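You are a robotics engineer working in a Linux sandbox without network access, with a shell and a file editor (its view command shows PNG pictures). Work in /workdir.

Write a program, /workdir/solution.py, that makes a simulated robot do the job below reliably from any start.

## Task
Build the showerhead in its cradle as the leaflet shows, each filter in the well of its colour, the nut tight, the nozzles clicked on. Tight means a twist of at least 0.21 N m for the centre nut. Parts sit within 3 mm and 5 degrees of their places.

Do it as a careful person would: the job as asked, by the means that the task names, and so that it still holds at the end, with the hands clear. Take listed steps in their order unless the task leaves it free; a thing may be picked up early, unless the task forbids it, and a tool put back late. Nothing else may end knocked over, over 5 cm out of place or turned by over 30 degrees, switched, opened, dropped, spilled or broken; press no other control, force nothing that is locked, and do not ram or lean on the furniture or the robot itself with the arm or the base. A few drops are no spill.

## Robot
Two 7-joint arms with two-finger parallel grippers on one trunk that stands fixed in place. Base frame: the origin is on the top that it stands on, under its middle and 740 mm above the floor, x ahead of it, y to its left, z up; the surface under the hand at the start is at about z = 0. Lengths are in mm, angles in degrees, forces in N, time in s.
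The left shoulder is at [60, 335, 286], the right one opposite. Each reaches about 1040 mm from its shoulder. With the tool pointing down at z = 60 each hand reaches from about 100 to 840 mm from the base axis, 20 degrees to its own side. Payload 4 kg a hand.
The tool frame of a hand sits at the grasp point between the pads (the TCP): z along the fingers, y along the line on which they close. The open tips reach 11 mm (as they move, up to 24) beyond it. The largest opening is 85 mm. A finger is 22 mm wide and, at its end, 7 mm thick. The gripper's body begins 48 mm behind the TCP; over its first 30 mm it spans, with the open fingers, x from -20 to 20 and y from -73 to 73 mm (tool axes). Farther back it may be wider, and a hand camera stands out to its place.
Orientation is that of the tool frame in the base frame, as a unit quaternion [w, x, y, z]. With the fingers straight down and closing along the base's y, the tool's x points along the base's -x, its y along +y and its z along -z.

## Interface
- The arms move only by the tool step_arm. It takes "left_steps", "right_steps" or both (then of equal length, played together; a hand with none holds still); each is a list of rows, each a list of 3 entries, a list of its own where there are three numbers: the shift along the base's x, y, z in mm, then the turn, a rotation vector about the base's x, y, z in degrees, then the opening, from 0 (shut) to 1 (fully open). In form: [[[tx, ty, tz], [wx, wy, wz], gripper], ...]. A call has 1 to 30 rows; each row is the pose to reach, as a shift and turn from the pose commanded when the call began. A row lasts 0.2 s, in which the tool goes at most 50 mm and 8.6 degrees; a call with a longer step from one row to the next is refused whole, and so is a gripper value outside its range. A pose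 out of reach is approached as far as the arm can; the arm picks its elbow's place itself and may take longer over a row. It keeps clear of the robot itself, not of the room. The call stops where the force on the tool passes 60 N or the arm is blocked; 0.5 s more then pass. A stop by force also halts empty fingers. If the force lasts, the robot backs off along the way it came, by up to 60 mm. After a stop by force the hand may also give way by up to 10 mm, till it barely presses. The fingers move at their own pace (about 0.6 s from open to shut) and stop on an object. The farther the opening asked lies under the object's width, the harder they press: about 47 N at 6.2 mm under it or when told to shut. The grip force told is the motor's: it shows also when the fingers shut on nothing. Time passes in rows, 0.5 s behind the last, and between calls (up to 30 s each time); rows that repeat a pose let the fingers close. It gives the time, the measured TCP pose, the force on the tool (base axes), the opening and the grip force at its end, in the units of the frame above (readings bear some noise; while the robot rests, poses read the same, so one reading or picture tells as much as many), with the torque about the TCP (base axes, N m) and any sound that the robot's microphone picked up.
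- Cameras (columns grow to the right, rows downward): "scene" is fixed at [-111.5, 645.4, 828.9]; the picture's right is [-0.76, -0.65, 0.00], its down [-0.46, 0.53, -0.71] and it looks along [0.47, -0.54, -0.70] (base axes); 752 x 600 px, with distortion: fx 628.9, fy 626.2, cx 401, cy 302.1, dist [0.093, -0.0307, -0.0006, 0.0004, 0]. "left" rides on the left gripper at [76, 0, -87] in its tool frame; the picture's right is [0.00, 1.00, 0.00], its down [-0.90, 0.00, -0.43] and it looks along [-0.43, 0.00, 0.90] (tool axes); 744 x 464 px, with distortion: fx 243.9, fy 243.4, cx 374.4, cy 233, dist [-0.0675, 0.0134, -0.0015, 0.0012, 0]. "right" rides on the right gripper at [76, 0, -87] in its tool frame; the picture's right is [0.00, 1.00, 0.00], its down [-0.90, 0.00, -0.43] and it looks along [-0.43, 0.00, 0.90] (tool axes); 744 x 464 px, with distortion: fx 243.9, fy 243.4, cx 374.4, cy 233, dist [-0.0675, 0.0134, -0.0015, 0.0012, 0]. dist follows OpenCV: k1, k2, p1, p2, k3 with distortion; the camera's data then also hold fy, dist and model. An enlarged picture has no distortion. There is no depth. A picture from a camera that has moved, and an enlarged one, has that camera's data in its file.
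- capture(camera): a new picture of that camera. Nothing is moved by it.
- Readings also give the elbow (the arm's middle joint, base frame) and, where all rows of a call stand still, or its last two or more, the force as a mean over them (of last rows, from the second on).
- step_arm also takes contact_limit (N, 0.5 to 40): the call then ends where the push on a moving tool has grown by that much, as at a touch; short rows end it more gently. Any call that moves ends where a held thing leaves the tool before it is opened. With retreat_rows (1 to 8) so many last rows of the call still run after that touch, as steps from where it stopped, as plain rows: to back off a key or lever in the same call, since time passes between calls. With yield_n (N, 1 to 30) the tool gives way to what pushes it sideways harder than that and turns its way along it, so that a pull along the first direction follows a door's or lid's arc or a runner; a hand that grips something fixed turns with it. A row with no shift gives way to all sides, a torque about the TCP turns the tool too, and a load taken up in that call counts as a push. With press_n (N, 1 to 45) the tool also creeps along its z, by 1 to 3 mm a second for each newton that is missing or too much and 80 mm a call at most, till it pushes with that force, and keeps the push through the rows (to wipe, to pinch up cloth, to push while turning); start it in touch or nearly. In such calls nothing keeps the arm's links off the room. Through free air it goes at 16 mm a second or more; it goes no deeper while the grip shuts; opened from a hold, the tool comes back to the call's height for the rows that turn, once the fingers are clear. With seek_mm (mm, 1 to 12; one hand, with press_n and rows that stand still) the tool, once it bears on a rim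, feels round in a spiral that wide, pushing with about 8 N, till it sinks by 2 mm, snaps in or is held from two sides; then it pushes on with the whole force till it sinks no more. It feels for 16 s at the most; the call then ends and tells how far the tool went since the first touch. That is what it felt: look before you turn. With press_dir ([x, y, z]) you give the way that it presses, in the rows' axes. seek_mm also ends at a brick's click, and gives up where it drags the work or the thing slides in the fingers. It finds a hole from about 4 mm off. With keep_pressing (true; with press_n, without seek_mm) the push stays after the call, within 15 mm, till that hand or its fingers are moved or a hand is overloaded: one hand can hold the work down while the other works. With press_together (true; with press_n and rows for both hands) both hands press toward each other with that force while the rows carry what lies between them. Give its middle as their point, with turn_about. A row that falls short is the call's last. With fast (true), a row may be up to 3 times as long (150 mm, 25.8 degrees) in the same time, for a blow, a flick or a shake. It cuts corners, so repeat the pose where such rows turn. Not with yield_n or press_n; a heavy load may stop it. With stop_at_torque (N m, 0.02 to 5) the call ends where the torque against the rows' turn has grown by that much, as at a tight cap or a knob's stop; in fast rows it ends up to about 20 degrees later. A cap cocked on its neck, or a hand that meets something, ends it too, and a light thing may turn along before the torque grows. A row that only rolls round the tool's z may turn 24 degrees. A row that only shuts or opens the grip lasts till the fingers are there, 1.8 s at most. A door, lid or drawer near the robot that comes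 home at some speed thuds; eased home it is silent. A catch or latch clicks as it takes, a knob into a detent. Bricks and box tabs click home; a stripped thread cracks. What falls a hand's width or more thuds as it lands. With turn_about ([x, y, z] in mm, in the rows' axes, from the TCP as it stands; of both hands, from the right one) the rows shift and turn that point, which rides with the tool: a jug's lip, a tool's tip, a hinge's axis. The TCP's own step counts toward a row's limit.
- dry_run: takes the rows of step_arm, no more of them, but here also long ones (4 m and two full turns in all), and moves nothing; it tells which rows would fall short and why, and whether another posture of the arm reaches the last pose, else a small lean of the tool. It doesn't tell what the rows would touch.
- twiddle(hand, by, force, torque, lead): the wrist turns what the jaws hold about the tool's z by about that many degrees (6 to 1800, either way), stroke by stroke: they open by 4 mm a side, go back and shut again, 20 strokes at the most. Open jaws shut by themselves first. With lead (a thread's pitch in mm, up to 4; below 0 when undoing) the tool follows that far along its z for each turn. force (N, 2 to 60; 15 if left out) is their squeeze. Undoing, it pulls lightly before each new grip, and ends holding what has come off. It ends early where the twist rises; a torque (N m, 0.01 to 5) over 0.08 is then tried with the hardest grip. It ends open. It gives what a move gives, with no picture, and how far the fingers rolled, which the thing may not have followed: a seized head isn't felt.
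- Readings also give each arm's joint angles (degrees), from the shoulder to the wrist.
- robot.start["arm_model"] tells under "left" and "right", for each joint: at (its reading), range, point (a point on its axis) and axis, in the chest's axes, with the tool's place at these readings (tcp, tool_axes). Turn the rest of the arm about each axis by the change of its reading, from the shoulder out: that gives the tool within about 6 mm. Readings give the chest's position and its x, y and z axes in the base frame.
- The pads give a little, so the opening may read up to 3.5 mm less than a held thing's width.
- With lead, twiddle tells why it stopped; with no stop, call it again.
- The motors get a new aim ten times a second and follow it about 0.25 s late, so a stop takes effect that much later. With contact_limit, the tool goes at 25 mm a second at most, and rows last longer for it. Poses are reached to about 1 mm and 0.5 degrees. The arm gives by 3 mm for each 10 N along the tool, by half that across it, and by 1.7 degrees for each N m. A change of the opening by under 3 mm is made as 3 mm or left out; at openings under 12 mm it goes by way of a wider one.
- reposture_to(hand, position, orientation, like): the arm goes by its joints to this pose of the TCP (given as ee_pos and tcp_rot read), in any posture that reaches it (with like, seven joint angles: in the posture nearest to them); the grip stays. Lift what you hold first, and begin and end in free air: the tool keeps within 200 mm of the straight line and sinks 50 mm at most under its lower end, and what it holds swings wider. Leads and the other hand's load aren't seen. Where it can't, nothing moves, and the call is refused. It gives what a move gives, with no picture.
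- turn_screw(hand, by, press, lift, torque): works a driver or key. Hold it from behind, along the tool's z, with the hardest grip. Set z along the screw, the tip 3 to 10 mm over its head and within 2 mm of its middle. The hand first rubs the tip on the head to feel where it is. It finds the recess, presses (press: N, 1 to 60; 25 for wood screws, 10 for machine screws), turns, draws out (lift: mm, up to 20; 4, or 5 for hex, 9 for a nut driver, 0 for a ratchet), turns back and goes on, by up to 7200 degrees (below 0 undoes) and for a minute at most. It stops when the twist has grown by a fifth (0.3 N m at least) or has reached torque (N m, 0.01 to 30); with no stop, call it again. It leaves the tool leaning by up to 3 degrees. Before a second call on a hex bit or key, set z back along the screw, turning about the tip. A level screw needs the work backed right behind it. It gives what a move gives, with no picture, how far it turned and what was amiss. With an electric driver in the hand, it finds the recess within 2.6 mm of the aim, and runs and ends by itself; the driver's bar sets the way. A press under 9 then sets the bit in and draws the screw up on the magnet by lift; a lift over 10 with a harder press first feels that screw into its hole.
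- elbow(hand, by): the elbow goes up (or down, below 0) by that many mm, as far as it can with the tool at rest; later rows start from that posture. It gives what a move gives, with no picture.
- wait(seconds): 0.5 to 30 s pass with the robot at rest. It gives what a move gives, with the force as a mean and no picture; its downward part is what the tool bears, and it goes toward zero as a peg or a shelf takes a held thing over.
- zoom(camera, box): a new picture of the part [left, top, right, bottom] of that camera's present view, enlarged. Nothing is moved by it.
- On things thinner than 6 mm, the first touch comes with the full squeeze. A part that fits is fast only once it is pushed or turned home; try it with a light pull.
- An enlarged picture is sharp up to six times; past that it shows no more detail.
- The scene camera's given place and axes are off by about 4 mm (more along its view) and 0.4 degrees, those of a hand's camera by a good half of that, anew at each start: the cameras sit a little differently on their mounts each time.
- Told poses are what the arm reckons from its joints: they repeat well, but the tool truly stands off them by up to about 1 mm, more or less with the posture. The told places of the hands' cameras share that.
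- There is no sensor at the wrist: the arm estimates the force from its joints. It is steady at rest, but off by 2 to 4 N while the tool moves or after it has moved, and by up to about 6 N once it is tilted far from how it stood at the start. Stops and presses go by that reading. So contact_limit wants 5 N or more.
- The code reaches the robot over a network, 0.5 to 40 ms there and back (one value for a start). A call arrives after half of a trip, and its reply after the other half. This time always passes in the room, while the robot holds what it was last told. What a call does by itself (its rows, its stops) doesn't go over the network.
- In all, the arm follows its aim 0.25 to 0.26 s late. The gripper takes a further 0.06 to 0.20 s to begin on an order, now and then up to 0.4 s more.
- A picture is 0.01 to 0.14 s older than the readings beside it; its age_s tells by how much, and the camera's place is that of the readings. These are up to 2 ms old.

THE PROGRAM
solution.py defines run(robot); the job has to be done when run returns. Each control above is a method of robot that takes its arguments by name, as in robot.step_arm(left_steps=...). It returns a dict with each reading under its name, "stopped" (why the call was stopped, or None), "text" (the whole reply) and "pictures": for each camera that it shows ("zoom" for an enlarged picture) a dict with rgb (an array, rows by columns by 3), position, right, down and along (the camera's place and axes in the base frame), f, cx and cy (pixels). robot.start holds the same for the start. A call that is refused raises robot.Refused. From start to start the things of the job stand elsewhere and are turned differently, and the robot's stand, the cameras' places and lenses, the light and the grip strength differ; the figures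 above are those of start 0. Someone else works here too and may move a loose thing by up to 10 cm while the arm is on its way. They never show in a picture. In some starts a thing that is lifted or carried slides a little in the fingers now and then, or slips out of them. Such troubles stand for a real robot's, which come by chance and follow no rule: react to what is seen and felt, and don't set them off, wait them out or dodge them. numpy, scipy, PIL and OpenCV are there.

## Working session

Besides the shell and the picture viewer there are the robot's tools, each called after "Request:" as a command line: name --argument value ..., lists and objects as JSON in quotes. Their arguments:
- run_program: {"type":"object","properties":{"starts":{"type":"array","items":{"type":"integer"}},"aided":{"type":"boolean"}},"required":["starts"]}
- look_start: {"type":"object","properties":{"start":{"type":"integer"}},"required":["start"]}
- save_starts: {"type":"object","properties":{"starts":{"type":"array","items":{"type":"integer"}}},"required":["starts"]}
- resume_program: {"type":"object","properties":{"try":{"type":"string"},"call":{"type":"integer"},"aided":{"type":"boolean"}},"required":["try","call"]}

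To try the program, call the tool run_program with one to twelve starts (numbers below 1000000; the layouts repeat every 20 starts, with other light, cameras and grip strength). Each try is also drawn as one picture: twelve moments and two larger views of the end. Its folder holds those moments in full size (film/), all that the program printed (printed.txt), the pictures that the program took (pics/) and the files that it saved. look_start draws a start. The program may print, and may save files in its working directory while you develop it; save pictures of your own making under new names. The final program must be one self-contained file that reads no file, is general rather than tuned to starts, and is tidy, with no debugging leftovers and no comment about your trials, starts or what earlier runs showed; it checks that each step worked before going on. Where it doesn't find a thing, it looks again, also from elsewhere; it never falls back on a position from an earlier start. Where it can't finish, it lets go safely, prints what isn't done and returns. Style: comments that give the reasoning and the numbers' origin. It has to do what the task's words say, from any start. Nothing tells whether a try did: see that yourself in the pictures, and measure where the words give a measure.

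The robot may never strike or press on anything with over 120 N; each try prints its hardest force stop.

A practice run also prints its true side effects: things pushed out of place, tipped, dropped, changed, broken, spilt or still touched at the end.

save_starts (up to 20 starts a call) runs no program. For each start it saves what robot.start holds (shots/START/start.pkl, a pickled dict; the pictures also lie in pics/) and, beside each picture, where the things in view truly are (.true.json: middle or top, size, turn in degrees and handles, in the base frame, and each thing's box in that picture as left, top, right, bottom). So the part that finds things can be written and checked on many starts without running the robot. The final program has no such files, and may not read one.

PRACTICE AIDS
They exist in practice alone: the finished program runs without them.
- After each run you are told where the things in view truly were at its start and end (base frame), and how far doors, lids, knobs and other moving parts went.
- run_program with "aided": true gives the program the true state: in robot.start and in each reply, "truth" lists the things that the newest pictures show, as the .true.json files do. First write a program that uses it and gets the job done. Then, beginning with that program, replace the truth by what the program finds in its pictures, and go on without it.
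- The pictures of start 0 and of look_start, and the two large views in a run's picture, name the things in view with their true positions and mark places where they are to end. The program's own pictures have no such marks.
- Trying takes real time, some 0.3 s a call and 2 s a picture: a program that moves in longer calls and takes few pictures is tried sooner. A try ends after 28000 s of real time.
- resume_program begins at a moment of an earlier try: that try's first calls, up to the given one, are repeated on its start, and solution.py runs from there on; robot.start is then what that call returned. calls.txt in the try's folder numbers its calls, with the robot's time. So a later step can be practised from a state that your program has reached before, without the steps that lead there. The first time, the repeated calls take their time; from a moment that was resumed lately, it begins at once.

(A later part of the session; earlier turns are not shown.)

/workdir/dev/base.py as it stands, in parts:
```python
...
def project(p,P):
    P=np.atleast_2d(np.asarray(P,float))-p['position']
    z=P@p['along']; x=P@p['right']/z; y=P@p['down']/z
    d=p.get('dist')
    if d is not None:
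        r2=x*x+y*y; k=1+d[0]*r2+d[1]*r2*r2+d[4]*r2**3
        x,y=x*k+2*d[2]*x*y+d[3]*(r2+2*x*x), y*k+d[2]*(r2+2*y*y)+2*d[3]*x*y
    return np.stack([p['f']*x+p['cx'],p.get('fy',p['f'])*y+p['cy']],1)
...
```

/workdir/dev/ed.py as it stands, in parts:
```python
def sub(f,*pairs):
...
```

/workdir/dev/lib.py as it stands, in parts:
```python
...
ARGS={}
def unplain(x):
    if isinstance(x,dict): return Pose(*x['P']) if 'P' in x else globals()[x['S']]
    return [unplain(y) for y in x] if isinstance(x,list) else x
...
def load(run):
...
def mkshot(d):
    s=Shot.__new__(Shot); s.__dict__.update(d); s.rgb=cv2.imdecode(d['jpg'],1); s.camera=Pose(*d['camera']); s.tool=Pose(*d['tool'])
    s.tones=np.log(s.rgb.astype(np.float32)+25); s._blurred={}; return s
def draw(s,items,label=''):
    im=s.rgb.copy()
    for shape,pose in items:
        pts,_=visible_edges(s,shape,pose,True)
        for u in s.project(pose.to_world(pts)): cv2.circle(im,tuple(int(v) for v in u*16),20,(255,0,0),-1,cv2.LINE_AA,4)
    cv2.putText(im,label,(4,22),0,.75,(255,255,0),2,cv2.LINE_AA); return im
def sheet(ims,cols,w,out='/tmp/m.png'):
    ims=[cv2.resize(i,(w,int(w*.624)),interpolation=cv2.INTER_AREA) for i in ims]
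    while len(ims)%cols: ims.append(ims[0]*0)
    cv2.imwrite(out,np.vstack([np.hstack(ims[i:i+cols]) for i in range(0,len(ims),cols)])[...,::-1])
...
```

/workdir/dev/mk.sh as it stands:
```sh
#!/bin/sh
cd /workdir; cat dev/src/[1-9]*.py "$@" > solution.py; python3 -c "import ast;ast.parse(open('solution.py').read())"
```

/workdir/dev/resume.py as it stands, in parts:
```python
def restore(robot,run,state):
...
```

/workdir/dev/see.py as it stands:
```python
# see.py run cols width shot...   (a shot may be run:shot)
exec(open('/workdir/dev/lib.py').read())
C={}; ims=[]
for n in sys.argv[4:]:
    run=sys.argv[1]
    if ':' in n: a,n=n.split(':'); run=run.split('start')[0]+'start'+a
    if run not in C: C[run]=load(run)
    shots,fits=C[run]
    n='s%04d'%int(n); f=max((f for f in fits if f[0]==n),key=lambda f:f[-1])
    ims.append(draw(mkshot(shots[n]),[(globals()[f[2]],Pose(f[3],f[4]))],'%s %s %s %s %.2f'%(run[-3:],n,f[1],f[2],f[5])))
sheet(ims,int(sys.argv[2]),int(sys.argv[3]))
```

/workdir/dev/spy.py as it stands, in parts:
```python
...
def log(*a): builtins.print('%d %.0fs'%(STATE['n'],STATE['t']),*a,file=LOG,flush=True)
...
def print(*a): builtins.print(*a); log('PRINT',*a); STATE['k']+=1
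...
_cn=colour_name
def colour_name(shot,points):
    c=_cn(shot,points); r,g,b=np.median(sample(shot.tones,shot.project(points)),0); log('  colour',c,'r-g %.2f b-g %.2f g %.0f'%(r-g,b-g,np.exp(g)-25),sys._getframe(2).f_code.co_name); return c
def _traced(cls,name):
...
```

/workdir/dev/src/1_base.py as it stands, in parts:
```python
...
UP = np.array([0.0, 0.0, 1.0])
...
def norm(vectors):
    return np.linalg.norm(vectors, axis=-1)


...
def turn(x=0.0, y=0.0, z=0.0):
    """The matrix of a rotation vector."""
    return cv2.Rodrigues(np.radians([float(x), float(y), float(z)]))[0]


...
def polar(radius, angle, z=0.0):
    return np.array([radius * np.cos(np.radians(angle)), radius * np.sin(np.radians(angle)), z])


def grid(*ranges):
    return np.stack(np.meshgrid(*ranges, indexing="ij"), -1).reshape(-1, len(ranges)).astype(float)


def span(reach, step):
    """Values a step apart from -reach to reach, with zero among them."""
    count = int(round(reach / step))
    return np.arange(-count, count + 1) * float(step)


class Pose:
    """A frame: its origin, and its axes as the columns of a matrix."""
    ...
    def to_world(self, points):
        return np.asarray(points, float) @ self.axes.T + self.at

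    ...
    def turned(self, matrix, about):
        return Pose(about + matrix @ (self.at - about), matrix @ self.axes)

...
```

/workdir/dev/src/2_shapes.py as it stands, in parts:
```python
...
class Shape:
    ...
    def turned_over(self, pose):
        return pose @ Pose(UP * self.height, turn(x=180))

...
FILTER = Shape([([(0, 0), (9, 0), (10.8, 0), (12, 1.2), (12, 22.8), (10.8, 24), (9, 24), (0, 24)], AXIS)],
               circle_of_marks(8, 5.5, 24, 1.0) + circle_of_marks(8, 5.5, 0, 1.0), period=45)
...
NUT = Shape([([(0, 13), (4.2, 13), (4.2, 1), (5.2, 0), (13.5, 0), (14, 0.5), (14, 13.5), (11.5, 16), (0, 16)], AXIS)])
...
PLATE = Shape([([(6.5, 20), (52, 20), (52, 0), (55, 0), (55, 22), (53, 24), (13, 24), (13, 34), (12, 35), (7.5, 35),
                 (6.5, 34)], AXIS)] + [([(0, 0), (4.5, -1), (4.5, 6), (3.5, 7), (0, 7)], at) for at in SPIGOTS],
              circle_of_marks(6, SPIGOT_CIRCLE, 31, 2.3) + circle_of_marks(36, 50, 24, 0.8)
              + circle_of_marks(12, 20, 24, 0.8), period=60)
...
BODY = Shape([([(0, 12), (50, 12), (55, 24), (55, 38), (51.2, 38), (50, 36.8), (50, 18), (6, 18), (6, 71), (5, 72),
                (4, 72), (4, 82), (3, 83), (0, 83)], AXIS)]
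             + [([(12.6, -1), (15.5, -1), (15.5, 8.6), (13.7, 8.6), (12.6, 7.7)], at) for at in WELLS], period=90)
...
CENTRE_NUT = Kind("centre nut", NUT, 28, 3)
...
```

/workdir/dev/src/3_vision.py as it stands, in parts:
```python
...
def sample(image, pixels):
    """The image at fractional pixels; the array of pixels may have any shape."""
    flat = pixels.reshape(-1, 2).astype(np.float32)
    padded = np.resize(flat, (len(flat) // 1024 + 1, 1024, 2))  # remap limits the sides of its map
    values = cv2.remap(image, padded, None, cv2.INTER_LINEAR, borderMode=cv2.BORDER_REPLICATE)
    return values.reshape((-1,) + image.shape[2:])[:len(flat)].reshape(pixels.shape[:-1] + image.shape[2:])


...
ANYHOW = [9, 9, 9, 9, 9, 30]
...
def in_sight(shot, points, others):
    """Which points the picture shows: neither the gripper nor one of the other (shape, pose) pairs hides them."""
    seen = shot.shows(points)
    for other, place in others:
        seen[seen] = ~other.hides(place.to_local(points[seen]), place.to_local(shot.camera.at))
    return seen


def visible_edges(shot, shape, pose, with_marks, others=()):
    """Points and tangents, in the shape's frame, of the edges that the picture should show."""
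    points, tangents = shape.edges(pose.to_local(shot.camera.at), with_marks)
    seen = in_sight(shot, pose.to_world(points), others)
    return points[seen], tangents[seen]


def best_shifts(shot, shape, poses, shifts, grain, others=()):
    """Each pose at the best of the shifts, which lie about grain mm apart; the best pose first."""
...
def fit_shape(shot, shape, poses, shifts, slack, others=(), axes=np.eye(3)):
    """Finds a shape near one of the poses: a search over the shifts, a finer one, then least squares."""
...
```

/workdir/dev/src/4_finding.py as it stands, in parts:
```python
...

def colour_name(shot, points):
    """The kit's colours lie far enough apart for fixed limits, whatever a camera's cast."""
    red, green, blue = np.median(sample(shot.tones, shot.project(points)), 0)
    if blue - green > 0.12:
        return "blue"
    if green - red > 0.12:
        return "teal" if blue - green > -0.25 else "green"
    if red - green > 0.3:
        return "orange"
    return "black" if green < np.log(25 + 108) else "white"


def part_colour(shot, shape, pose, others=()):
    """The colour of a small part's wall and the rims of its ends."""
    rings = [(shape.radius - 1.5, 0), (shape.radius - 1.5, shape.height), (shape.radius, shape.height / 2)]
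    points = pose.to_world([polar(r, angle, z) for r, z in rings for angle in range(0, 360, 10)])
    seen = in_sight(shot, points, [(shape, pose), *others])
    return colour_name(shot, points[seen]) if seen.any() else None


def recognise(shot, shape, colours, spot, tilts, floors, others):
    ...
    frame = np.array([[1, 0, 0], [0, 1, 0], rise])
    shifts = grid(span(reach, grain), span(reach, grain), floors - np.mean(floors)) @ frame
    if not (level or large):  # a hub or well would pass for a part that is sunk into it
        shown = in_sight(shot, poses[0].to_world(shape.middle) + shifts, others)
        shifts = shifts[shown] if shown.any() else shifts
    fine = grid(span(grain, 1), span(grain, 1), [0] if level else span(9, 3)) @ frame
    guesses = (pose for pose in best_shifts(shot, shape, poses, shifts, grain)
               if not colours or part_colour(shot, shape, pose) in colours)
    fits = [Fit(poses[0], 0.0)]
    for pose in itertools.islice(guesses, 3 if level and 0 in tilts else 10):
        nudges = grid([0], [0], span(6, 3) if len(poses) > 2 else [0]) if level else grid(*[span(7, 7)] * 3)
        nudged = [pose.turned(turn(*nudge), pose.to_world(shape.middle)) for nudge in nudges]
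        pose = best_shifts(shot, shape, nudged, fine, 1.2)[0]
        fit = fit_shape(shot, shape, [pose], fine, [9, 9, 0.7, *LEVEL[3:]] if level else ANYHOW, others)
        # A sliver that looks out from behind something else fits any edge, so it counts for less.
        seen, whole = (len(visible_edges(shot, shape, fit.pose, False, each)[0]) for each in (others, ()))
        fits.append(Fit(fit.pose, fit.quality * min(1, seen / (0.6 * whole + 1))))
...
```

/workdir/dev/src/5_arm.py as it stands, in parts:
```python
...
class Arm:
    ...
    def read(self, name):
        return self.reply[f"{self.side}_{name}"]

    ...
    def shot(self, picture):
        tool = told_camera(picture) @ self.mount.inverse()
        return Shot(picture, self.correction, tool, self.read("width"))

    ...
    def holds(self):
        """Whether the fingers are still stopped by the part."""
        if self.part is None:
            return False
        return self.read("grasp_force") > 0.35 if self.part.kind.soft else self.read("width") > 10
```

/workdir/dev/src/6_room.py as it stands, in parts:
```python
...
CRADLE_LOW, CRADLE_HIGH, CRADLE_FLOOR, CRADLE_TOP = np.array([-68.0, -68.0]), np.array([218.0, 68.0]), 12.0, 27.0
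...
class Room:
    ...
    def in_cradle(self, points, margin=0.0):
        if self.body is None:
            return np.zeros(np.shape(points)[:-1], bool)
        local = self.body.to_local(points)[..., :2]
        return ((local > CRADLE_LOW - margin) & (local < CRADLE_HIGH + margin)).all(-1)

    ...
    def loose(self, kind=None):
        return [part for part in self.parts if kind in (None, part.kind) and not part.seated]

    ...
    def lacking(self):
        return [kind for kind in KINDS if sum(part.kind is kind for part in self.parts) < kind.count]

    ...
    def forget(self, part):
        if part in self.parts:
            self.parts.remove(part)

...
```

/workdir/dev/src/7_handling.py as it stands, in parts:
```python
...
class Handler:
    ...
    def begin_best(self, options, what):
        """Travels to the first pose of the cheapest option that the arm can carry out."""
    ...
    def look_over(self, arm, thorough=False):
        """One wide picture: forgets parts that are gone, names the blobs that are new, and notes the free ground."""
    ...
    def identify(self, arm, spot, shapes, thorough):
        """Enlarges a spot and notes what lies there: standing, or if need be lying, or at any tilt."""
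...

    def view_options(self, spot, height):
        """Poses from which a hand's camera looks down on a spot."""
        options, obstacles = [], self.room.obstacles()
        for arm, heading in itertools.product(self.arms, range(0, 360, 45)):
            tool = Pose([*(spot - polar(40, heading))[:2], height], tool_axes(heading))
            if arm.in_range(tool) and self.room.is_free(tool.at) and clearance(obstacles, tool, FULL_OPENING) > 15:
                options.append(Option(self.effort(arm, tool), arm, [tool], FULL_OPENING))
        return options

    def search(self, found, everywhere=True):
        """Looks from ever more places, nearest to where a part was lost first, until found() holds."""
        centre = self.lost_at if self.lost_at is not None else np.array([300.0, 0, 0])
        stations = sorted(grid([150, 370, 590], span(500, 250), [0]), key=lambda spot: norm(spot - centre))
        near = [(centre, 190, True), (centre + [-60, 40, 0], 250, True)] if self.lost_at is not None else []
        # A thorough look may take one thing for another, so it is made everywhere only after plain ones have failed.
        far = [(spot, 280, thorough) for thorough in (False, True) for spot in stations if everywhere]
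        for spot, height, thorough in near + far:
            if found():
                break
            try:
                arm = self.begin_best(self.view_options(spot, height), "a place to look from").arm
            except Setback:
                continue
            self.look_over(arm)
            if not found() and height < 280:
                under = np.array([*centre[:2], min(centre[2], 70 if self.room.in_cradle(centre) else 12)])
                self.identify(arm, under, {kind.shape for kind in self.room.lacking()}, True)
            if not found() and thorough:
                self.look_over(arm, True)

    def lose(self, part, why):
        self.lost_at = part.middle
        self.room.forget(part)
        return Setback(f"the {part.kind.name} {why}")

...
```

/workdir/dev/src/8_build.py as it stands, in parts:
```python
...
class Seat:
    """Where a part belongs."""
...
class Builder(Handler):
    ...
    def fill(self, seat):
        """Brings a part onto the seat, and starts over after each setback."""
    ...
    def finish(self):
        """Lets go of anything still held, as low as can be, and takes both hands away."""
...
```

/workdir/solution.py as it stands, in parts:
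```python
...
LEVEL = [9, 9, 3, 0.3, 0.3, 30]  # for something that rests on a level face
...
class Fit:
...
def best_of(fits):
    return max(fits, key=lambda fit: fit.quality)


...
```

```bash
cd /workdir/dev; cat src/2_shapes.py | sed -n 1,144p
```

```text
# ------------------------------------------------------------------------------------ shapes

class Shape:
    """Turned solids with round dark marks on them. The origin is in the middle of the underside.

    solids: (profile, centre) pairs; a profile is a closed outline of (radius, height) corners.
    marks: (centre, radius) pairs. period: the turn about z after which the shape looks the same.
    """
    CELL = 0.1  # grain of the cross-sections that lines of sight are tested against

    def __init__(self, solids, marks=(), period=None):
        self.solids = [(np.array(profile, float), np.array(centre, float)) for profile, centre in solids]
        self.marks = np.array([centre for centre, _ in marks]).reshape(-1, 3)
        self.period = period
        self.radius, self.height = self.solids[0][0].max(0)
        self.middle = UP * self.height / 2
        rings = [(centre + UP * z, r, False) for profile, centre in self.solids for r, z in profile if r > 0]
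        rings += [(centre, radius, True) for centre, radius in marks]
        points, tangents, on_mark = [], [], []
        for centre, radius, is_mark in rings:
            angles = np.linspace(0, 2 * np.pi, int(np.clip(5 * radius, 8, 150)), endpoint=False)
            outward = np.stack([np.cos(angles), np.sin(angles), 0 * angles], 1)
            points.append(centre + radius * outward)
            tangents.append(np.cross(UP, outward))
            on_mark.append(np.full(len(angles), is_mark))
        self.points, self.tangents, self.on_mark = map(np.concatenate, (points, tangents, on_mark))
        self.sections = [self._section(profile) for profile, _ in self.solids]

    def _section(self, profile):
        """The filled profile, pared by 0.2 mm so that no edge is hidden by its own faces."""
        corners = np.round(profile / self.CELL).astype(np.int32) + [0, 4]
        filled = np.zeros(corners.max(0)[::-1] + 5, np.uint8)
        cv2.fillPoly(filled, [corners], 1)
        return cv2.erode(filled, np.ones((5, 5), np.uint8)).astype(bool)

    def turned_over(self, pose):
        return pose @ Pose(UP * self.height, turn(x=180))

    def distances(self, points):
        """How far points in its own frame lie outside the shape; below zero inside."""
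        flat = np.stack([norm(points[:, :2]), points[:, 2]], 1)
        away = np.maximum(flat[:, 0] - self.radius, abs(flat[:, 1] - self.height / 2) - self.height / 2)
        profile = np.float32(self.solids[0][0])
        outline = np.concatenate([profile, profile[::-1] * np.float32([-1, 1])]) if profile[0, 0] == 0 else profile
        away[away < 0] = [-cv2.pointPolygonTest(outline, tuple(point), True) for point in flat[away < 0]]
        return away

    def hides(self, points, eye):
        """Which of the points the shape hides from the eye (all in the shape's own frame)."""
        ways = unit(eye - points)
        bound = np.hypot(self.radius, self.height / 2)
        first = np.maximum(((self.middle - points) * ways).sum(1) - bound, 0)
        steps = first[:, None] + np.r_[0.5, 1.0, np.arange(1.6, 2 * bound, 1.2)]
        probes = (points[:, None] + steps[..., None] * ways[:, None]).astype(np.float32)
        hidden = np.zeros(len(points), bool)
        for (_, centre), section in zip(self.solids, self.sections):
            r = np.hypot(probes[..., 0] - centre[0], probes[..., 1] - centre[1]) / self.CELL + 0.5
            z = (probes[..., 2] - centre[2]) / self.CELL + 4.5
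            rows, columns = section.shape
            hidden |= section[z.clip(0, rows - 1).astype(int), r.clip(0, columns - 1).astype(int)].any(1)
        return hidden

    def edges(self, eye, with_marks):
        """Points and tangents of the edges seen from the eye, with the outlines of the outer wall."""
        keep = ~self.on_mark | with_marks
        points, tangents = [self.points[keep]], [self.tangents[keep]]
        profile, away = self.solids[0][0], norm(eye[:2])
        wall = profile[profile[:, 0] == self.radius, 1]
        if away > 1.5 * self.radius:
            heights = np.arange(wall.min() + 1, wall.max(), 1.5)[:, None] * UP
            for side in (-1, 1):
                angle = bearing(eye) + side * np.degrees(np.arccos(self.radius / away))
                points.append(polar(self.radius, angle) + heights)
                tangents.append(np.tile(UP, (len(heights), 1)))
        points, tangents = np.concatenate(points), np.concatenate(tangents)
        seen = ~self.hides(points, eye)
        return points[seen], tangents[seen]


def circle_of_marks(count, radius, z, size):
    return [(polar(radius, 360 * i / count, z), size) for i in range(count)]


# The kit's dimensions, measured in close pictures of each part.
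AXIS = (0, 0, 0)
FILTER = Shape([([(0, 0), (9, 0), (10.8, 0), (12, 1.2), (12, 22.8), (10.8, 24), (9, 24), (0, 24)], AXIS)],
               circle_of_marks(8, 5.5, 24, 1.0) + circle_of_marks(8, 5.5, 0, 1.0), period=45)
SEAL = Shape([([(6.5, 1), (7.5, 0), (10.4, 0), (11, 0.6), (11, 23.4), (10.4, 24), (7.5, 24), (6.5, 23)], AXIS)])
NOZZLE = Shape([([(0, 8), (4.7, 8), (4.7, 0.7), (5.5, 0), (9.5, 0), (10, 0.5), (10, 7.5), (10, 13), (8, 15),
                  (0, 15)], AXIS)], circle_of_marks(6, 5, 15, 0.9) + [(UP * 15, 0.9)], period=60)
NUT = Shape([([(0, 13), (4.2, 13), (4.2, 1), (5.2, 0), (13.5, 0), (14, 0.5), (14, 13.5), (11.5, 16), (0, 16)], AXIS)])
DIFFUSER = Shape([([(6.5, 0), (47, 0), (47, 3), (12, 3), (12, 15), (11, 16), (7.5, 16), (6.5, 15)], AXIS)],
                 [mark for count, radius in ((12, 22.1), (18, 31.1), (24, 40.1))
                  for mark in circle_of_marks(count, radius, 3, 1.3)], period=60)
SPIGOT_CIRCLE, PLATE_FACE = 36.0, 24.0
SPIGOTS = [polar(SPIGOT_CIRCLE, 60 * i, PLATE_FACE) for i in range(6)]
PLATE = Shape([([(6.5, 20), (52, 20), (52, 0), (55, 0), (55, 22), (53, 24), (13, 24), (13, 34), (12, 35), (7.5, 35),
                 (6.5, 34)], AXIS)] + [([(0, 0), (4.5, -1), (4.5, 6), (3.5, 7), (0, 7)], at) for at in SPIGOTS],
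              circle_of_marks(6, SPIGOT_CIRCLE, 31, 2.3) + circle_of_marks(36, 50, 24, 0.8)
              + circle_of_marks(12, 20, 24, 0.8), period=60)
# The body's frame has x along the handle; its heights count from the table that the cradle stands on.
WELL_CIRCLE, WELL_DEPTH, BOWL_FLOOR, BOWL_RIM, POST_TOP = 32.0, 8.6, 18.0, 38.0, 83.0
WELLS = [polar(WELL_CIRCLE, 45 + 90 * i, BOWL_FLOOR) for i in range(4)]
BODY = Shape([([(0, 12), (50, 12), (55, 24), (55, 38), (51.2, 38), (50, 36.8), (50, 18), (6, 18), (6, 71), (5, 72),
                (4, 72), (4, 82), (3, 83), (0, 83)], AXIS)]
             + [([(12.6, -1), (15.5, -1), (15.5, 8.6), (13.7, 8.6), (12.6, 7.7)], at) for at in WELLS], period=90)


@dataclass(eq=False)
class Kind:
    """A kind of part, and how it is held."""
    name: str
    shape: Shape
    width: float  # where the fingers take it
    tips: float  # how far over its underside the finger tips end, so that they stay clear of its seat
    colour: str = None  # where that tells it from others
    ledge: float = 0.0  # the height of the disc round a hub
    soft: bool = False  # a hard grip flattens it
    count: int = 1
    two_ended: bool = False  # it is the same either way up


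POST_SEAL = Kind("post seal", SEAL, 22, 12, "blue", soft=True, two_ended=True)
FILTERS = [Kind(f"{name} filter", FILTER, 24, 13, colour, two_ended=True) for name, colour
           in (("cotton", "white"), ("carbon", "black"), ("citrus", "orange"), ("mineral", "green"))]
DIFFUSER_DISC = Kind("diffuser disc", DIFFUSER, 24, 5.5, ledge=3)
SPRAY_PLATE = Kind("spray plate", PLATE, 26, 26, ledge=PLATE_FACE)
CENTRE_NUT = Kind("centre nut", NUT, 28, 3)
NOZZLES = Kind("nozzle", NOZZLE, 20, 3, "teal", count=6)
KINDS = [POST_SEAL, *FILTERS, DIFFUSER_DISC, SPRAY_PLATE, CENTRE_NUT, NOZZLES]


@dataclass(eq=False)
class Part:
    kind: Kind
    pose: Pose
    seated: bool = False
    perched: bool = False  # it lies on top of a post or spigot, and pressing has not started it
    setbacks: int = 0

    @property
    def middle(self):
        return self.pose.to_world(self.kind.shape.middle)
```

```bash
cd /workdir/dev; cat resume.py; ls ../runs/*/shots.pkl | wc -l; cat > col2.py <<'E'
exec(open('/workdir/dev/lib.py').read())
import collections
from multiprocessing import Pool
def one(run):
    out=[]
    shots,fits=load(run); best={}
    for f in fits:
        if f[2]=='FILTER' and f[1] in('identify','look_closely') and f[5]>0.76 and f[5]>best.get(f[0],[0]*6)[5]: best[f[0]]=f
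    for f in best.values():
        pose=Pose(f[3],f[4]); m=pose.to_world(FILTER.middle)
        if abs(m[2]-12)>2.5: continue
        s=mkshot(shots[f[0]]); shape=FILTER
        rings = [(shape.radius - 1.5, 0), (shape.radius - 1.5, shape.height), (shape.radius, shape.height / 2)]
        points = pose.to_world([polar(r, angle, z) for r, z in rings for angle in range(0, 360, 10)])
        seen = in_sight(s, points, [(shape, pose)])
        t=sample(s.tones,s.project(points[seen])); r,g,b=np.median(t,0)
        if b-g>0.12 or g-r>0.12 or r-g>0.3: continue
        out.append((45<pose.tilt<135,int(np.exp(g)-25),int(np.exp(np.percentile(t[:,1],85))-25),run,f[0]))
    return out
runs=[f.split('/')[-2] for f in sorted(glob.glob('/workdir/runs/*/shots.pkl'))]
with Pool(4) as p: R=sum(p.map(one,runs),[])
for lying in (False,True):
    for i in (1,2):
        v=np.array([r[i] for r in R if r[0]==lying]); print(lying,i,len(v),np.histogram(v,np.arange(0,261,10))[0].tolist())
E
nproc; timeout 550 python3 col2.py
```

```text
def restore(robot,run,state):
    d='/workdir/runs/%s/'%run
    s=pickle.load(open(d+'state%d.pkl'%state,'rb'))
    robot=Proxy(robot); robot.start=pickle.load(open(d+'start.pkl','rb'))
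    b=Builder(robot); r=b.room; rep=robot.wait(seconds=0.5)
    r.parts=[Part(KINDS[k],Pose(*p),seated) for k,p,seated in s['parts']]; r.body=Pose(*s['body'])
    U=lambda a:np.unpackbits(a)[:r.free.size].reshape(r.free.shape).astype(bool)
    r.free,r.blocked,r.tall,r.on_table=U(s['free']),U(s['blocked']),s['tall'].astype(float),s['on_table']
    for a,c in zip(b.arms,s['corr']):
        a.reply=rep; a.aim=a.measured(); a.correction=Pose(*c); a.calibrated=True; a.opening=min(85.0,a.read('width'))
    b.arm=b.arms[s['arm']]
    return b
def true_of(reply,name):
    return [t for t in reply.get('truth',[]) if name in t['name']]
120
2
False 1 530 [0, 0, 0, 16, 93, 103, 46, 8, 4, 0, 0, 0, 0, 3, 1, 12, 22, 24, 41, 36, 38, 23, 25, 19, 12, 4]
False 2 530 [0, 0, 0, 4, 47, 119, 68, 24, 7, 1, 0, 0, 0, 0, 1, 2, 15, 17, 31, 38, 35, 39, 27, 26, 18, 11]
True 1 31 [0, 0, 5, 7, 8, 0, 3, 2, 1, 1, 0, 1, 1, 0, 0, 2, 0, 0, 0, 0, 0, 0, 0, 0, 0, 0]
True 2 31 [0, 0, 0, 1, 7, 8, 2, 2, 0, 1, 0, 0, 1, 1, 2, 2, 0, 0, 1, 1, 1, 1, 0, 0, 0, 0]
```

```bash
cd /workdir/dev; sed -i 's/f\[5\]>0.76/f[5]>0.7/; s/        if abs(m\[2\]-12)>2.5: continue/        if abs(m[2]-12)>2.5 or not 45<pose.tilt<135: continue/' col2.py; echo "print(sorted((r[1],r[2],r[3][1:3]+r[3][-3:],r[4][2:]) for r in R))" >> col2.py; timeout 550 python3 col2.py | tail -1 | tr -d "' "
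```

```text
[(21,74,33367,208),(26,59,33327,164),(27,39,30301,140),(28,45,25279,128),(29,40,26264,144),(30,48,25279,209),(32,42,26264,123),(34,40,30301,135),(34,64,33367,190),(36,61,33327,139),(38,44,30301,157),(38,46,25264,183),(38,47,25264,147),(39,47,25264,135),(41,51,25264,179),(41,54,25279,163),(41,55,25279,200),(42,51,25264,175),(42,52,25264,159),(42,54,25279,134),(43,52,25264,167),(44,54,25264,151),(44,55,25264,155),(44,55,25264,163),(44,71,33367,181),(45,55,25264,171),(48,65,26264,127),(48,73,25279,158),(64,98,25262,020),(65,120,30272,021),(68,146,31335,245),(72,97,32328,176),(72,157,31335,223),(73,137,33372,020),(83,155,31283,464),(92,125,31283,441),(98,146,31332,021),(107,241,31283,314),(111,182,32325,007),(115,213,30260,168),(123,187,31335,250),(130,179,22235,196),(149,224,32327,093),(151,200,30260,160),(152,193,32327,101),(155,188,31335,262),(157,183,32325,017)]
```

```bash
cd /workdir/dev; cat > /tmp/e.py <<'E'
exec(open('/workdir/dev/ed.py').read())
sub(4,('def colour_name(shot, points):','    if blue - green > 0.12:'),'''def colour_name(shot, points, shaded=50):
    """The kit's colours lie far enough apart for fixed limits, whatever a camera's cast.

    In shade white is as dark as black is in full light, so that many per cent of the points are passed over as shaded.
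    """
    tones = sample(shot.tones, shot.project(points))
    red, green, blue = np.median(tones, 0)
''',
'"black" if green < np.log(25 + 108) else','"black" if np.percentile(tones[:, 1], shaded) < np.log(25 + 108) else',
'colour_name(shot, points[seen]) if','colour_name(shot, points[seen], shaded=85) if')
sub(7,'def view_options(self, spot, height):','def view_options(self, spot, height, headings=range(0, 360, 45)):',
'itertools.product(self.arms, range(0, 360, 45)):','itertools.product(self.arms, headings):',
('    def search(self, found, everywhere=True):','    def lose(self, part, why):'),'''    def outlooks(self, everywhere):
        """The looks of a search, the likeliest first: the view, a spot to enlarge, and whether to be thorough."""
        room, centre = self.room, np.array([300.0, 0, 0])
        if self.lost_at is not None:
            centre = self.lost_at
            under = np.array([*centre[:2], min(centre[2], 70 if room.in_cradle(centre) else 12)])
            yield self.view_options(centre, 190), under, True
            yield self.view_options(centre + [-60, 40, 0], 250), under, True
        if everywhere:
            stations = sorted(grid([150, 370, 590], span(500, 250), [0]), key=lambda spot: norm(spot - centre))
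            for spot in stations:
                yield self.view_options(spot, 280), None, False
            # In the cradle's corners a part is half hidden by the bowl, unless it is seen from outside.
            for way in room.body.yaw + np.arange(45, 360, 90) if room.body else ():
                corner = room.body.at + polar(BODY.radius + 9, way, CRADLE_TOP + 10)
                yield self.view_options(corner + polar(140, way), 150, way + span(90, 45)), corner, False
            for spot in stations:  # a thorough look may take one thing for another, so these come last
                yield self.view_options(spot, 280), None, True

    def search(self, found, everywhere=True):
        """Looks from ever more places until found() holds."""
        if found():
            return
        for options, spot, thorough in self.outlooks(everywhere):
            try:
                arm = self.begin_best(options, "a place to look from").arm
            except Setback:
                continue
            self.look_over(arm)
            if not found() and spot is not None:
                self.identify(arm, spot, {kind.shape for kind in self.room.lacking()}, True)
            if not found() and thorough:
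                self.look_over(arm, True)
            if found():
                return

''')
E
cat ed.py; python3 /tmp/e.py; sed -n '/def colour_name/,/def recognise/p' src/4_finding.py; sed -n '/def search/,/def effort/p' src/7_handling.py; ./mk.sh; python3 undefined.py | tail -1; grep -n -E "^30[3-9] " ../runs/033_start369/trace.txt | cut -c1-150; sed -n 304,310p ../runs/033_start369/calls.txt | cut -c1-100
```

```text
def sub(f,*pairs):
    import glob
    p=glob.glob(f'/workdir/dev/src/{f}_*.py')[0] if isinstance(f,int) else '/workdir/dev/'+f; s=open(p).read()
    for a,b in zip(pairs[::2],pairs[1::2]):
        if isinstance(a,tuple):
            i=s.index(a[0]); j=s.index(a[1],i) if a[1] else len(s); s=s[:i]+b+s[j:]
        else:
            assert a in s,(f,a); s=s.replace(a,b)
    open(p,'w').write(s)
def colour_name(shot, points, shaded=50):
    """The kit's colours lie far enough apart for fixed limits, whatever a camera's cast.

    In shade white is as dark as black is in full light, so that many per cent of the points are passed over as shaded.
    """
    tones = sample(shot.tones, shot.project(points))
    red, green, blue = np.median(tones, 0)
    if blue - green > 0.12:
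        return "blue"
    if green - red > 0.12:
        return "teal" if blue - green > -0.25 else "green"
    if red - green > 0.3:
        return "orange"
    return "black" if np.percentile(tones[:, 1], shaded) < np.log(25 + 108) else "white"


def part_colour(shot, shape, pose, others=()):
    """The colour of a small part's wall and the rims of its ends."""
    rings = [(shape.radius - 1.5, 0), (shape.radius - 1.5, shape.height), (shape.radius, shape.height / 2)]
    points = pose.to_world([polar(r, angle, z) for r, z in rings for angle in range(0, 360, 10)])
    seen = in_sight(shot, points, [(shape, pose), *others])
    return colour_name(shot, points[seen], shaded=85) if seen.any() else None


def recognise(shot, shape, colours, spot, tilts, floors, others):
    def search(self, found, everywhere=True):
        """Looks from ever more places until found() holds."""
        if found():
            return
        for options, spot, thorough in self.outlooks(everywhere):
            try:
                arm = self.begin_best(options, "a place to look from").arm
            except Setback:
                continue
            self.look_over(arm)
            if not found() and spot is not None:
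                self.identify(arm, spot, {kind.shape for kind in self.room.lacking()}, True)
            if not found() and thorough:
                self.look_over(arm, True)
            if found():
                return

    def lose(self, part, why):
        self.lost_at = part.middle
        self.room.forget(part)
        return Setback(f"the {part.kind.name} {why}")

    # Taking

    def effort(self, arm, tool):
long []
303:303 step_arm {'right_steps': (3, [0.0, 0.0, 12.0], [0.0, -0.0, 0.0], 0.0)} -> 344.8 [338.1, -70.5, 39.4] [-0.4, 0.9, -0.4] 27.5 48.8 [39.4, 35.2, 
304:304 dry_run {'right_steps': (8, [-67.1, 121.6, 61.3], [-0.1, -0.0, 31.2], 0.0)} -> ['every row is in reach']
305:305 step_arm {'right_steps': (7, [-67.1, 121.6, 83.3], [-0.1, -0.0, 31.2], 0.0)} -> 347.0 [271.1, 51.7, 122.8] [0.2, 0.3, 1.7] 27.5 48.2 [51.0, 31
306:306 step_arm {'right_steps': (3, [0.0, 0.0, 0.0], [0.0, 0.0, 0.0], 36.0)} -> 348.3 [271.0, 51.6, 122.7] [0.3, 0.1, 1.7] 36.3 0.0 [51.0, 31.1, -14.
307:307 step_arm {'right_steps': (2, [0.0, 0.0, 0.0], [0.0, 0.0, 0.0], 0.0)} -> 349.6 [271.3, 51.4, 122.6] [-0.1, -0.2, 1.8] 0.0 39.2 [50.9, 31.1, -14
308:308 step_arm {'right_steps': (3, [-0.0, 0.1, 30.0], [0.0, -0.0, 0.0], 0.0)} -> 350.8 [271.2, 51.8, 153.2] [-0.5, 0.6, 0.0] 0.0 39.4 [50.3, 28.3, -
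309:309 dry_run {'right_steps': (4, [-28.2, -28.0, 37.3], [0.2, 0.1, -16.1], 0.0)} -> ['every row is in reach']
304 345.0 s dry_run
305 347.0 s step_arm
306 348.3 s step_arm
307 349.6 s step_arm
308 350.8 s step_arm
309 350.8 s dry_run
310 352.2 s step_arm
```

```bash
cd /workdir/dev; cat > r369.py <<'E'

MAXT=3000
def run(robot):
    b=restore(robot,'033_start369',296)
    b.room.forget(b.room.loose(CENTRE_NUT)[0]); b.lost_at=np.array([271.,51,104])
    b.seats=[Seat(CENTRE_NUT, PLATE, UP * PLATE.height, 10, 7.5)]
    try: b.fill(b.seats[0])
    except Stuck as e: print(e)
    b.finish()
E
./mk.sh dev/spy.py dev/resume.py dev/r369.py
```

```text
(no output)
```

Request:
resume_program --try "033_start369" --call 308

```text
start 369: the program crashed; ended at 357 s after 7 calls; force stops 0; side effects: none; picture: runs/034_start369/film.png
truly, at the start (base frame, mm): post seal middle [253.0, 448.0, 12.0], turned -102.0 degrees; cotton filter middle [240.0, 165.0, 12.0], turned -16.0 degrees; carbon filter middle [330.0, 215.0, 12.0], turned 80.0 degrees; citrus filter middle [119.0, 125.0, 12.0], turned -34.0 degrees; mineral filter middle [310.0, 143.0, 12.0], turned -85.0 degrees; diffuser disc middle [194.0, 266.0, 8.0], turned -98.0 degrees; spray plate middle [420.0, -243.0, 18.0], turned 68.0 degrees; nozzle middle [291.0, -264.0, 8.0], turned 51.0 degrees; nozzle middle [227.0, -218.0, 8.0], turned 29.0 degrees; nozzle middle [489.0, -85.0, 8.0], turned -113.0 degrees; nozzle middle [244.0, -345.0, 8.0], turned 160.0 degrees; nozzle middle [63.0, -165.0, 8.0], turned -178.0 degrees; nozzle middle [183.0, -169.0, 8.0], turned -23.0 degrees; centre nut middle [338.0, -71.0, 8.0], turned -7.0 degrees; showerhead body middle [344.0, 50.0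, 48.0], turned -90.0 degrees; shower leaflet middle [591.0, 368.0, 133.0], turned -88.0 degrees
truly, at the end (base frame, mm): post seal middle [271.0, 50.0, 30.0], turned 175.0 degrees; cotton filter middle [294.0, 28.0, 30.0], turned 37.0 degrees; carbon filter middle [293.0, 73.0, 30.0], turned 50.0 degrees; mineral filter middle [248.0, 28.0, 30.0], turned -131.0 degrees; diffuser disc middle [271.0, 51.0, 50.0], turned -112.0 degrees; spray plate middle [271.0, 51.0, 56.0], turned 90.0 degrees; nozzle middle [291.0, -264.0, 8.0], turned 51.0 degrees; nozzle middle [227.0, -218.0, 8.0], turned 29.0 degrees; nozzle middle [489.0, -85.0, 8.0], turned -113.0 degrees; nozzle middle [244.0, -345.0, 8.0], turned 160.0 degrees; nozzle middle [63.0, -165.0, 8.0], turned -178.0 degrees; nozzle middle [183.0, -169.0, 8.0], turned -23.0 degrees; centre nut middle [234.0, -1.0, 41.0], turned -35.0 degrees; showerhead body middle [345.0, 50.0, 48.0], turned -90.0 degrees; shower leaflet middle [591.0, 368.0, 133.0], turned -88.0 degrees
Traceback (most recent call last):
  File "solution.py", line 2003, in run
    try: b.fill(b.seats[0])
         ~~~~~~^^^^^^^^^^^^
  File "solution.py", line 1954, in g
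    try: r=fn(self,*a,**k)
           ~~^^^^^^^^^^^^^
  File "solution.py", line 1602, in fill
    part = self.bring(seat)
  File "solution.py", line 1620, in bring
    part = self.find(seat.kind)[0]
           ~~~~~~~~~^^^^^^^^^^^
  File "solution.py", line 1395, in find
    self.search(lambda: kind not in self.room.lacking(), everywhere=not self.room.loose(kind))
    ~~~~~~~~~~~^^^^^^^^^^^^^^^^^^^^^^^^^^^^^^^^^^^^^^^^^^^^^^^^^^^^^^^^^^^^^^^^^^^^^^^^^^^^^^^
  File "solution.py", line 1954, in g
    try: r=fn(self,*a,**k)
           ~~^^^^^^^^^^^^^
  File "solution.py", line 1343, in search
    self.look_over(arm, True)
    ~~~~~~~~~~~~~~^^^^^^^^^^^
  File "solution.py", line 1954, in g
    try: r=fn(self,*a,**k)
           ~~^^^^^^^^^^^^^
  File "solution.py", line 1237, in look_over
    if (bare or thorough and near) and self.look_closely(arm, part) is None:
                                       ~~~~~~~~~~~~~~~~~^^^^^^^^^^^
  File "solution.py", line 1413, in look_closely
    if fit.quality > 0.5 and kind.colour in (None, part_colour(shot, shape, fit.pose, others)):
                                                   ~~~~~~~~~~~^^^^^^^^^^^^^^^^^^^^^^^^^^^^^^^
  File "solution.py", line 578, in part_colour
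    return colour_name(shot, points[seen], shaded=85) if seen.any() else None
           ~~~~~~~~~~~^^^^^^^^^^^^^^^^^^^^^^^^^^^^^^^
TypeError: colour_name() got an unexpected keyword argument 'shaded'
```

```bash
cd /workdir/dev; sed -i 's/^def colour_name(shot,points):/def colour_name(shot,points,**k):/; s/c=_cn(shot,points);/c=_cn(shot,points,**k);/' spy.py; ./mk.sh dev/spy.py dev/resume.py dev/r369.py
```

```text
(no output)
```

Request:
resume_program --try "033_start369" --call 308

```text
start 369: the program ran to its end; ended at 1006 s after 371 calls; force stops 0; side effects: none; picture: runs/035_start369/film.png
truly, at the start (base frame, mm): post seal middle [253.0, 448.0, 12.0], turned -102.0 degrees; cotton filter middle [240.0, 165.0, 12.0], turned -16.0 degrees; carbon filter middle [330.0, 215.0, 12.0], turned 80.0 degrees; citrus filter middle [119.0, 125.0, 12.0], turned -34.0 degrees; mineral filter middle [310.0, 143.0, 12.0], turned -85.0 degrees; diffuser disc middle [194.0, 266.0, 8.0], turned -98.0 degrees; spray plate middle [420.0, -243.0, 18.0], turned 68.0 degrees; nozzle middle [291.0, -264.0, 8.0], turned 51.0 degrees; nozzle middle [227.0, -218.0, 8.0], turned 29.0 degrees; nozzle middle [489.0, -85.0, 8.0], turned -113.0 degrees; nozzle middle [244.0, -345.0, 8.0], turned 160.0 degrees; nozzle middle [63.0, -165.0, 8.0], turned -178.0 degrees; nozzle middle [183.0, -169.0, 8.0], turned -23.0 degrees; centre nut middle [338.0, -71.0, 8.0], turned -7.0 degrees; showerhead body middle [344.0, 50.0, 48.0], turned -90.0 degrees; shower leaflet middle [591.0, 368.0, 133.0], turned -88.0 degrees
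truly, at the end (base frame, mm): spray plate middle [271.0, 51.0, 56.0], turned 90.0 degrees; nozzle middle [291.0, -264.0, 8.0], turned 51.0 degrees; nozzle middle [227.0, -218.0, 8.0], turned 29.0 degrees; nozzle middle [489.0, -85.0, 8.0], turned -113.0 degrees; nozzle middle [244.0, -345.0, 8.0], turned 160.0 degrees; nozzle middle [63.0, -165.0, 8.0], turned -178.0 degrees; nozzle middle [183.0, -169.0, 8.0], turned -23.0 degrees; centre nut middle [234.0, -1.0, 41.0], turned -35.0 degrees; shower leaflet middle [591.0, 368.0, 133.0], turned -88.0 degrees
the centre nut is nowhere to be seen
```

```bash
cd /workdir/dev; grep -A6 -E "chose a place.* 150\.\]" ../runs/035_start369/log.txt | grep -E "chose|identify" | sed -E 's/ +\([0-9.]+s\)//; s/  +/ /g' | cut -c1-120
```

```text
140 559s chose a place to look from left cost 3.4 pinch 0 tilt 0 head -45 open 85 [388. 222. 150.] failed 1
142 559s fit s0142 identify NUT [211.2 103.9 -0.5] tilt 0.0 yaw -1.5 q 0.30
142 559s fit s0142 identify NUT [217.7 121.5 14.6] tilt 89.9 yaw -78.8 q 0.44
143 559s fit s0143 identify NUT [281.2 104.4 -3.3] tilt 48.8 yaw -97.7 q 0.33
152 578s chose a place to look from right cost 14.6 pinch 0 tilt 0 head 180 open 85 [167. 195. 150.] failed 0
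154 578s fit s0154 identify NUT [229.7 -18.6 15.6] tilt 180.0 yaw 179.1 q 0.33
154 578s fit s0154 identify NUT [199.2 -13.3 14.4] tilt 90.0 yaw -153.0 q 0.40
155 578s fit s0155 identify NUT [227.7 78.9 42.2] tilt 150.0 yaw -7.8 q 0.42
164 597s chose a place to look from left cost 3.2 pinch 0 tilt 0 head 270 open 85 [126. -53. 150.] failed 0
166 597s fit s0166 identify NUT [235.6 1.2 44.2] tilt 83.9 yaw -68.9 q 0.58
169 604s chose a place to look from left cost 0.2 pinch 0 tilt 0 head -45 open 85 [386. -66. 150.] failed 0
171 604s fit s0171 identify NUT [201.2 15.3 0.1] tilt 0.0 yaw -0.0 q 0.41
171 604s fit s0171 identify NUT [207. 21.7 15.2] tilt 90.0 yaw 125.8 q 0.49
172 604s fit s0172 identify NUT [346.3 128.3 15.8] tilt 180.0 yaw 179.9 q 0.14
172 604s fit s0172 identify NUT [358.5 139.8 13.9] tilt 90.0 yaw -179.5 q 0.19
173 604s fit s0173 identify NUT [337. -36. 88.1] tilt 63.5 yaw 115.4 q 0.31
```

```bash
cd /workdir/dev; python3 see.py 035_start369 1 900 166
```

```text
(no output)
```

View /tmp/m.png

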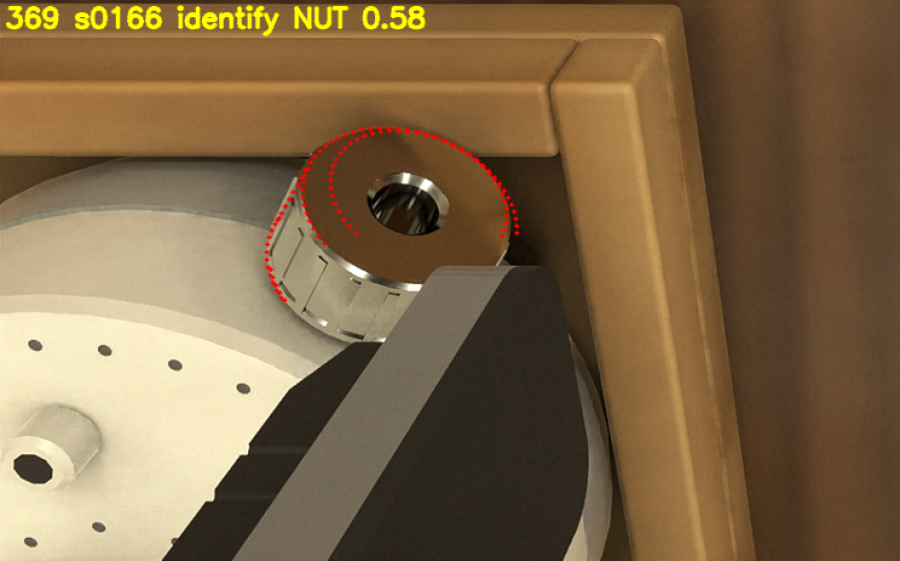

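```bash
cd /workdir/dev; cat > t6.py <<'E'
exec(open('/workdir/dev/lib.py').read())
run='035_start369'
shots,fits=load(run)
i=[k for k,f in enumerate(fits) if f[0]=='s0166'][0]; f=fits[i]; s=mkshot(shots[f[0]])
others=unplain(ARGS[run,i][1])[-1]
p=Pose(f[3],f[4]); fine=grid(span(4,1),span(4,1),span(6,3))
ims=[]
for g in (p,NUT.turned_over(p)):
    nudged=[g.turned(turn(*n),g.to_world(NUT.middle)) for n in grid(*[span(7,7)]*3)]
    g=best_shifts(s,NUT,nudged,fine,1.2)[0]
    t=fit_shape(s,NUT,[g],fine,ANYHOW,others); print(t.pose.to_world(NUT.middle),t.pose.tilt,t.quality,[len(visible_edges(s,NUT,t.pose,False,e)[0]) for e in (others,())])
    ims.append(draw(s,[(NUT,t.pose)]))
sheet(ims,2,600)
E
python3 t6.py; sed -n '/^def best_shifts/,/^def fit_pads/p' src/3_vision.py
```

```text
[231.01928897  -4.97539784  44.784832  ] 83.72208072459637 0.5862766993506594 [108, 108]
[234.36303387  -1.5170757   41.07378298] 98.35528617167137 0.7848421452159579 [156, 156]
def best_shifts(shot, shape, poses, shifts, grain, others=()):
    """Each pose at the best of the shifts, which lie about grain mm apart; the best pose first."""
    ranked = []
    for pose in poses:
        points, tangents = visible_edges(shot, shape, pose, False, others)
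        if len(points) < 30:
            ranked.append((-1.0, pose))
            continue
        thin = slice(None, None, len(points) // 250 + 1)
        sigma = max(1.0, 0.55 * grain * shot.scale(poses[0].at))
        scores = edge_scores(shot, pose.to_world(points[thin]), tangents[thin] @ pose.axes.T, shifts, sigma)
        ranked.append((scores.max(), pose.shifted(shifts[scores.argmax()])))
    return [pose for _, pose in sorted(ranked, key=lambda entry: -entry[0])]


def best_spin(shot, shape, pose, reach, others):
    """Turns a shape about its own axis until its marks fall on spots darker than their surroundings."""
    poses = [pose @ Pose(axes=turn(z=angle)) for angle in span(min(reach, shape.period / 2), 0.5)]
    marks, scale = np.array([candidate.to_world(shape.marks) for candidate in poses]), shot.scale(pose.at)
    darkness = sample(shot.blurred(2 * scale) - shot.blurred(0.5 * scale), shot.project(marks)).sum(-1)
    return poses[(darkness.clip(0, 1) * in_sight(shot, marks, others)).sum(1).argmax()]


def fit_shape(shot, shape, poses, shifts, slack, others=(), axes=np.eye(3)):
    """Finds a shape near one of the poses: a search over the shifts, a finer one, then least squares."""
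    pose = best_shifts(shot, shape, poses, shifts @ axes.T, 1.2, others)[0]
    sight = unit(pose.to_world(shape.middle) - shot.camera.at)
    sideways = unit(np.cross(sight, shot.camera.axes[:, 1]))
    fine = grid(span(1.2, 0.3), span(1.2, 0.3)) @ [sideways, np.cross(sight, sideways)]
    for with_marks in (False, True):
        if with_marks and len(shape.marks):
            pose = best_spin(shot, shape, pose, slack[5], others)
        points, tangents = visible_edges(shot, shape, pose, with_marks, others)
        if len(points) < 30:
            return Fit(pose, 0.0)
        # A little nearer or farther, one edge of a chamfer passes for the other, so several distances are tried.
        fits, scale = [], shot.scale(pose.at)
        for nudges in (fine + depth * sight for depth in span(min(slack[2], 3), 1.5)):
            scores = edge_scores(shot, pose.to_world(points), tangents @ pose.axes.T, nudges, max(1.0, 0.17 * scale))
            start = pose.shifted(nudges[scores.argmax()])
            fits.append(settle(shot, points, tangents, start, shape.middle, slack, 0.55 * scale, axes))
        pose = best_of(fits).pose
    return best_of(fits)


def pad_edges(opening):
    """Straight edges of the open pads in the tool frame: 22 mm wide, 37 mm long, 1.9 mm of rubber on 5 of metal."""
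    face, tip = opening / 2, tip_reach(opening) + 0.15
    root = tip - 37
    lines = [((-10.8, face, root + 3), (-10.8, face, tip - 6)), ((-6, face, tip), (6, face, tip)),
             ((10.65, face + 1.87, root + 3), (10.65, face + 1.87, tip - 6)),
             ((10.65, face + 6.95, root + 3), (10.65, face + 6.95, tip - 6)),
             ((10.65, face + 2.6, root), (10.65, face + 6.2, root))]
    lines = [np.array(line) * [1, side, 1] for line in lines for side in (1, -1)]
    return (np.concatenate([np.linspace(a, b, 16) for a, b in lines]),
            np.concatenate([np.tile(unit(b - a), (16, 1)) for a, b in lines]))


def fit_pads(shot):
```

```bash
cd /workdir/dev; cat > /tmp/e.py <<'E'
exec(open('/workdir/dev/ed.py').read())
sub(4,('    fits = [Fit(poses[0], 0.0)]',''),'''
    def refined(pose):
        nudges = grid([0], [0], span(6, 3) if len(poses) > 2 else [0]) if level else grid(*[span(7, 7)] * 3)
        nudged = [pose.turned(turn(*nudge), pose.to_world(shape.middle)) for nudge in nudges]
        pose = best_shifts(shot, shape, nudged, fine, 1.2)[0]
        fit = fit_shape(shot, shape, [pose], fine, [9, 9, 0.7, *LEVEL[3:]] if level else ANYHOW, others)
        # A sliver that looks out from behind something else fits any edge, so it counts for less.
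        seen, whole = (len(visible_edges(shot, shape, fit.pose, False, each)[0]) for each in (others, ()))
        return Fit(fit.pose, fit.quality * min(1, seen / (0.6 * whole + 1)))

    fit = best_of([Fit(poses[0], 0.0), *map(refined, itertools.islice(guesses, 3 if level and 0 in tilts else 10))])
    # The outline, which the coarse search goes by, is nearly the same end over end.
    return fit if level or large else best_of([fit, refined(shape.turned_over(fit.pose))])

''')
sub(7,'way + span(90, 45)), corner','way + span(90, 90)), corner')
E
tail -c 60 src/4_finding.py | od -c | tail -4; head -c 20 src/5_arm.py | od -c | head -2; python3 /tmp/e.py; ./mk.sh; grep -n -B4 -- "------ arms" ../solution.py; python3 undefined.py | tail -1; ./mk.sh dev/spy.py dev/resume.py dev/r369.py
```

```text
0000020   .   6       *       w   h   o   l   e       +       1   )   )
0000040   )   )  \n                   r   e   t   u   r   n       b   e
0000060   s   t   _   o   f   (   f   i   t   s   )  \n
0000074
0000000   #       -   -   -   -   -   -   -   -   -   -   -   -   -   -
0000020   -   -   -   -
614-    fit = best_of([Fit(poses[0], 0.0), *map(refined, itertools.islice(guesses, 3 if level and 0 in tilts else 10))])
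615-    # The outline, which the coarse search goes by, is nearly the same end over end.
616-    return fit if level or large else best_of([fit, refined(shape.turned_over(fit.pose))])
617-
618:# -------------------------------------------------------------------------------------- arms
long []
```

Request:
resume_program --try "033_start369" --call 308

```text
start 369: the program ran to its end; ended at 888 s after 267 calls; force stops 0; side effects: none; picture: runs/036_start369/film.png
truly, at the start (base frame, mm): post seal middle [253.0, 448.0, 12.0], turned -102.0 degrees; cotton filter middle [240.0, 165.0, 12.0], turned -16.0 degrees; carbon filter middle [330.0, 215.0, 12.0], turned 80.0 degrees; citrus filter middle [119.0, 125.0, 12.0], turned -34.0 degrees; mineral filter middle [310.0, 143.0, 12.0], turned -85.0 degrees; diffuser disc middle [194.0, 266.0, 8.0], turned -98.0 degrees; spray plate middle [420.0, -243.0, 18.0], turned 68.0 degrees; nozzle middle [291.0, -264.0, 8.0], turned 51.0 degrees; nozzle middle [227.0, -218.0, 8.0], turned 29.0 degrees; nozzle middle [489.0, -85.0, 8.0], turned -113.0 degrees; nozzle middle [244.0, -345.0, 8.0], turned 160.0 degrees; nozzle middle [63.0, -165.0, 8.0], turned -178.0 degrees; nozzle middle [183.0, -169.0, 8.0], turned -23.0 degrees; centre nut middle [338.0, -71.0, 8.0], turned -7.0 degrees; showerhead body middle [344.0, 50.0, 48.0], turned -90.0 degrees; shower leaflet middle [591.0, 368.0, 133.0], turned -88.0 degrees
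truly, at the end (base frame, mm): spray plate middle [271.0, 50.0, 55.0], turned 91.0 degrees; nozzle middle [291.0, -264.0, 8.0], turned 51.0 degrees; nozzle middle [227.0, -218.0, 8.0], turned 29.0 degrees; nozzle middle [489.0, -85.0, 8.0], turned -113.0 degrees; nozzle middle [244.0, -345.0, 8.0], turned 160.0 degrees; nozzle middle [63.0, -165.0, 8.0], turned -178.0 degrees; nozzle middle [183.0, -169.0, 8.0], turned -23.0 degrees; centre nut middle [271.0, 51.0, 81.0], turned 37.0 degrees; shower leaflet middle [591.0, 368.0, 133.0], turned -88.0 degrees
```

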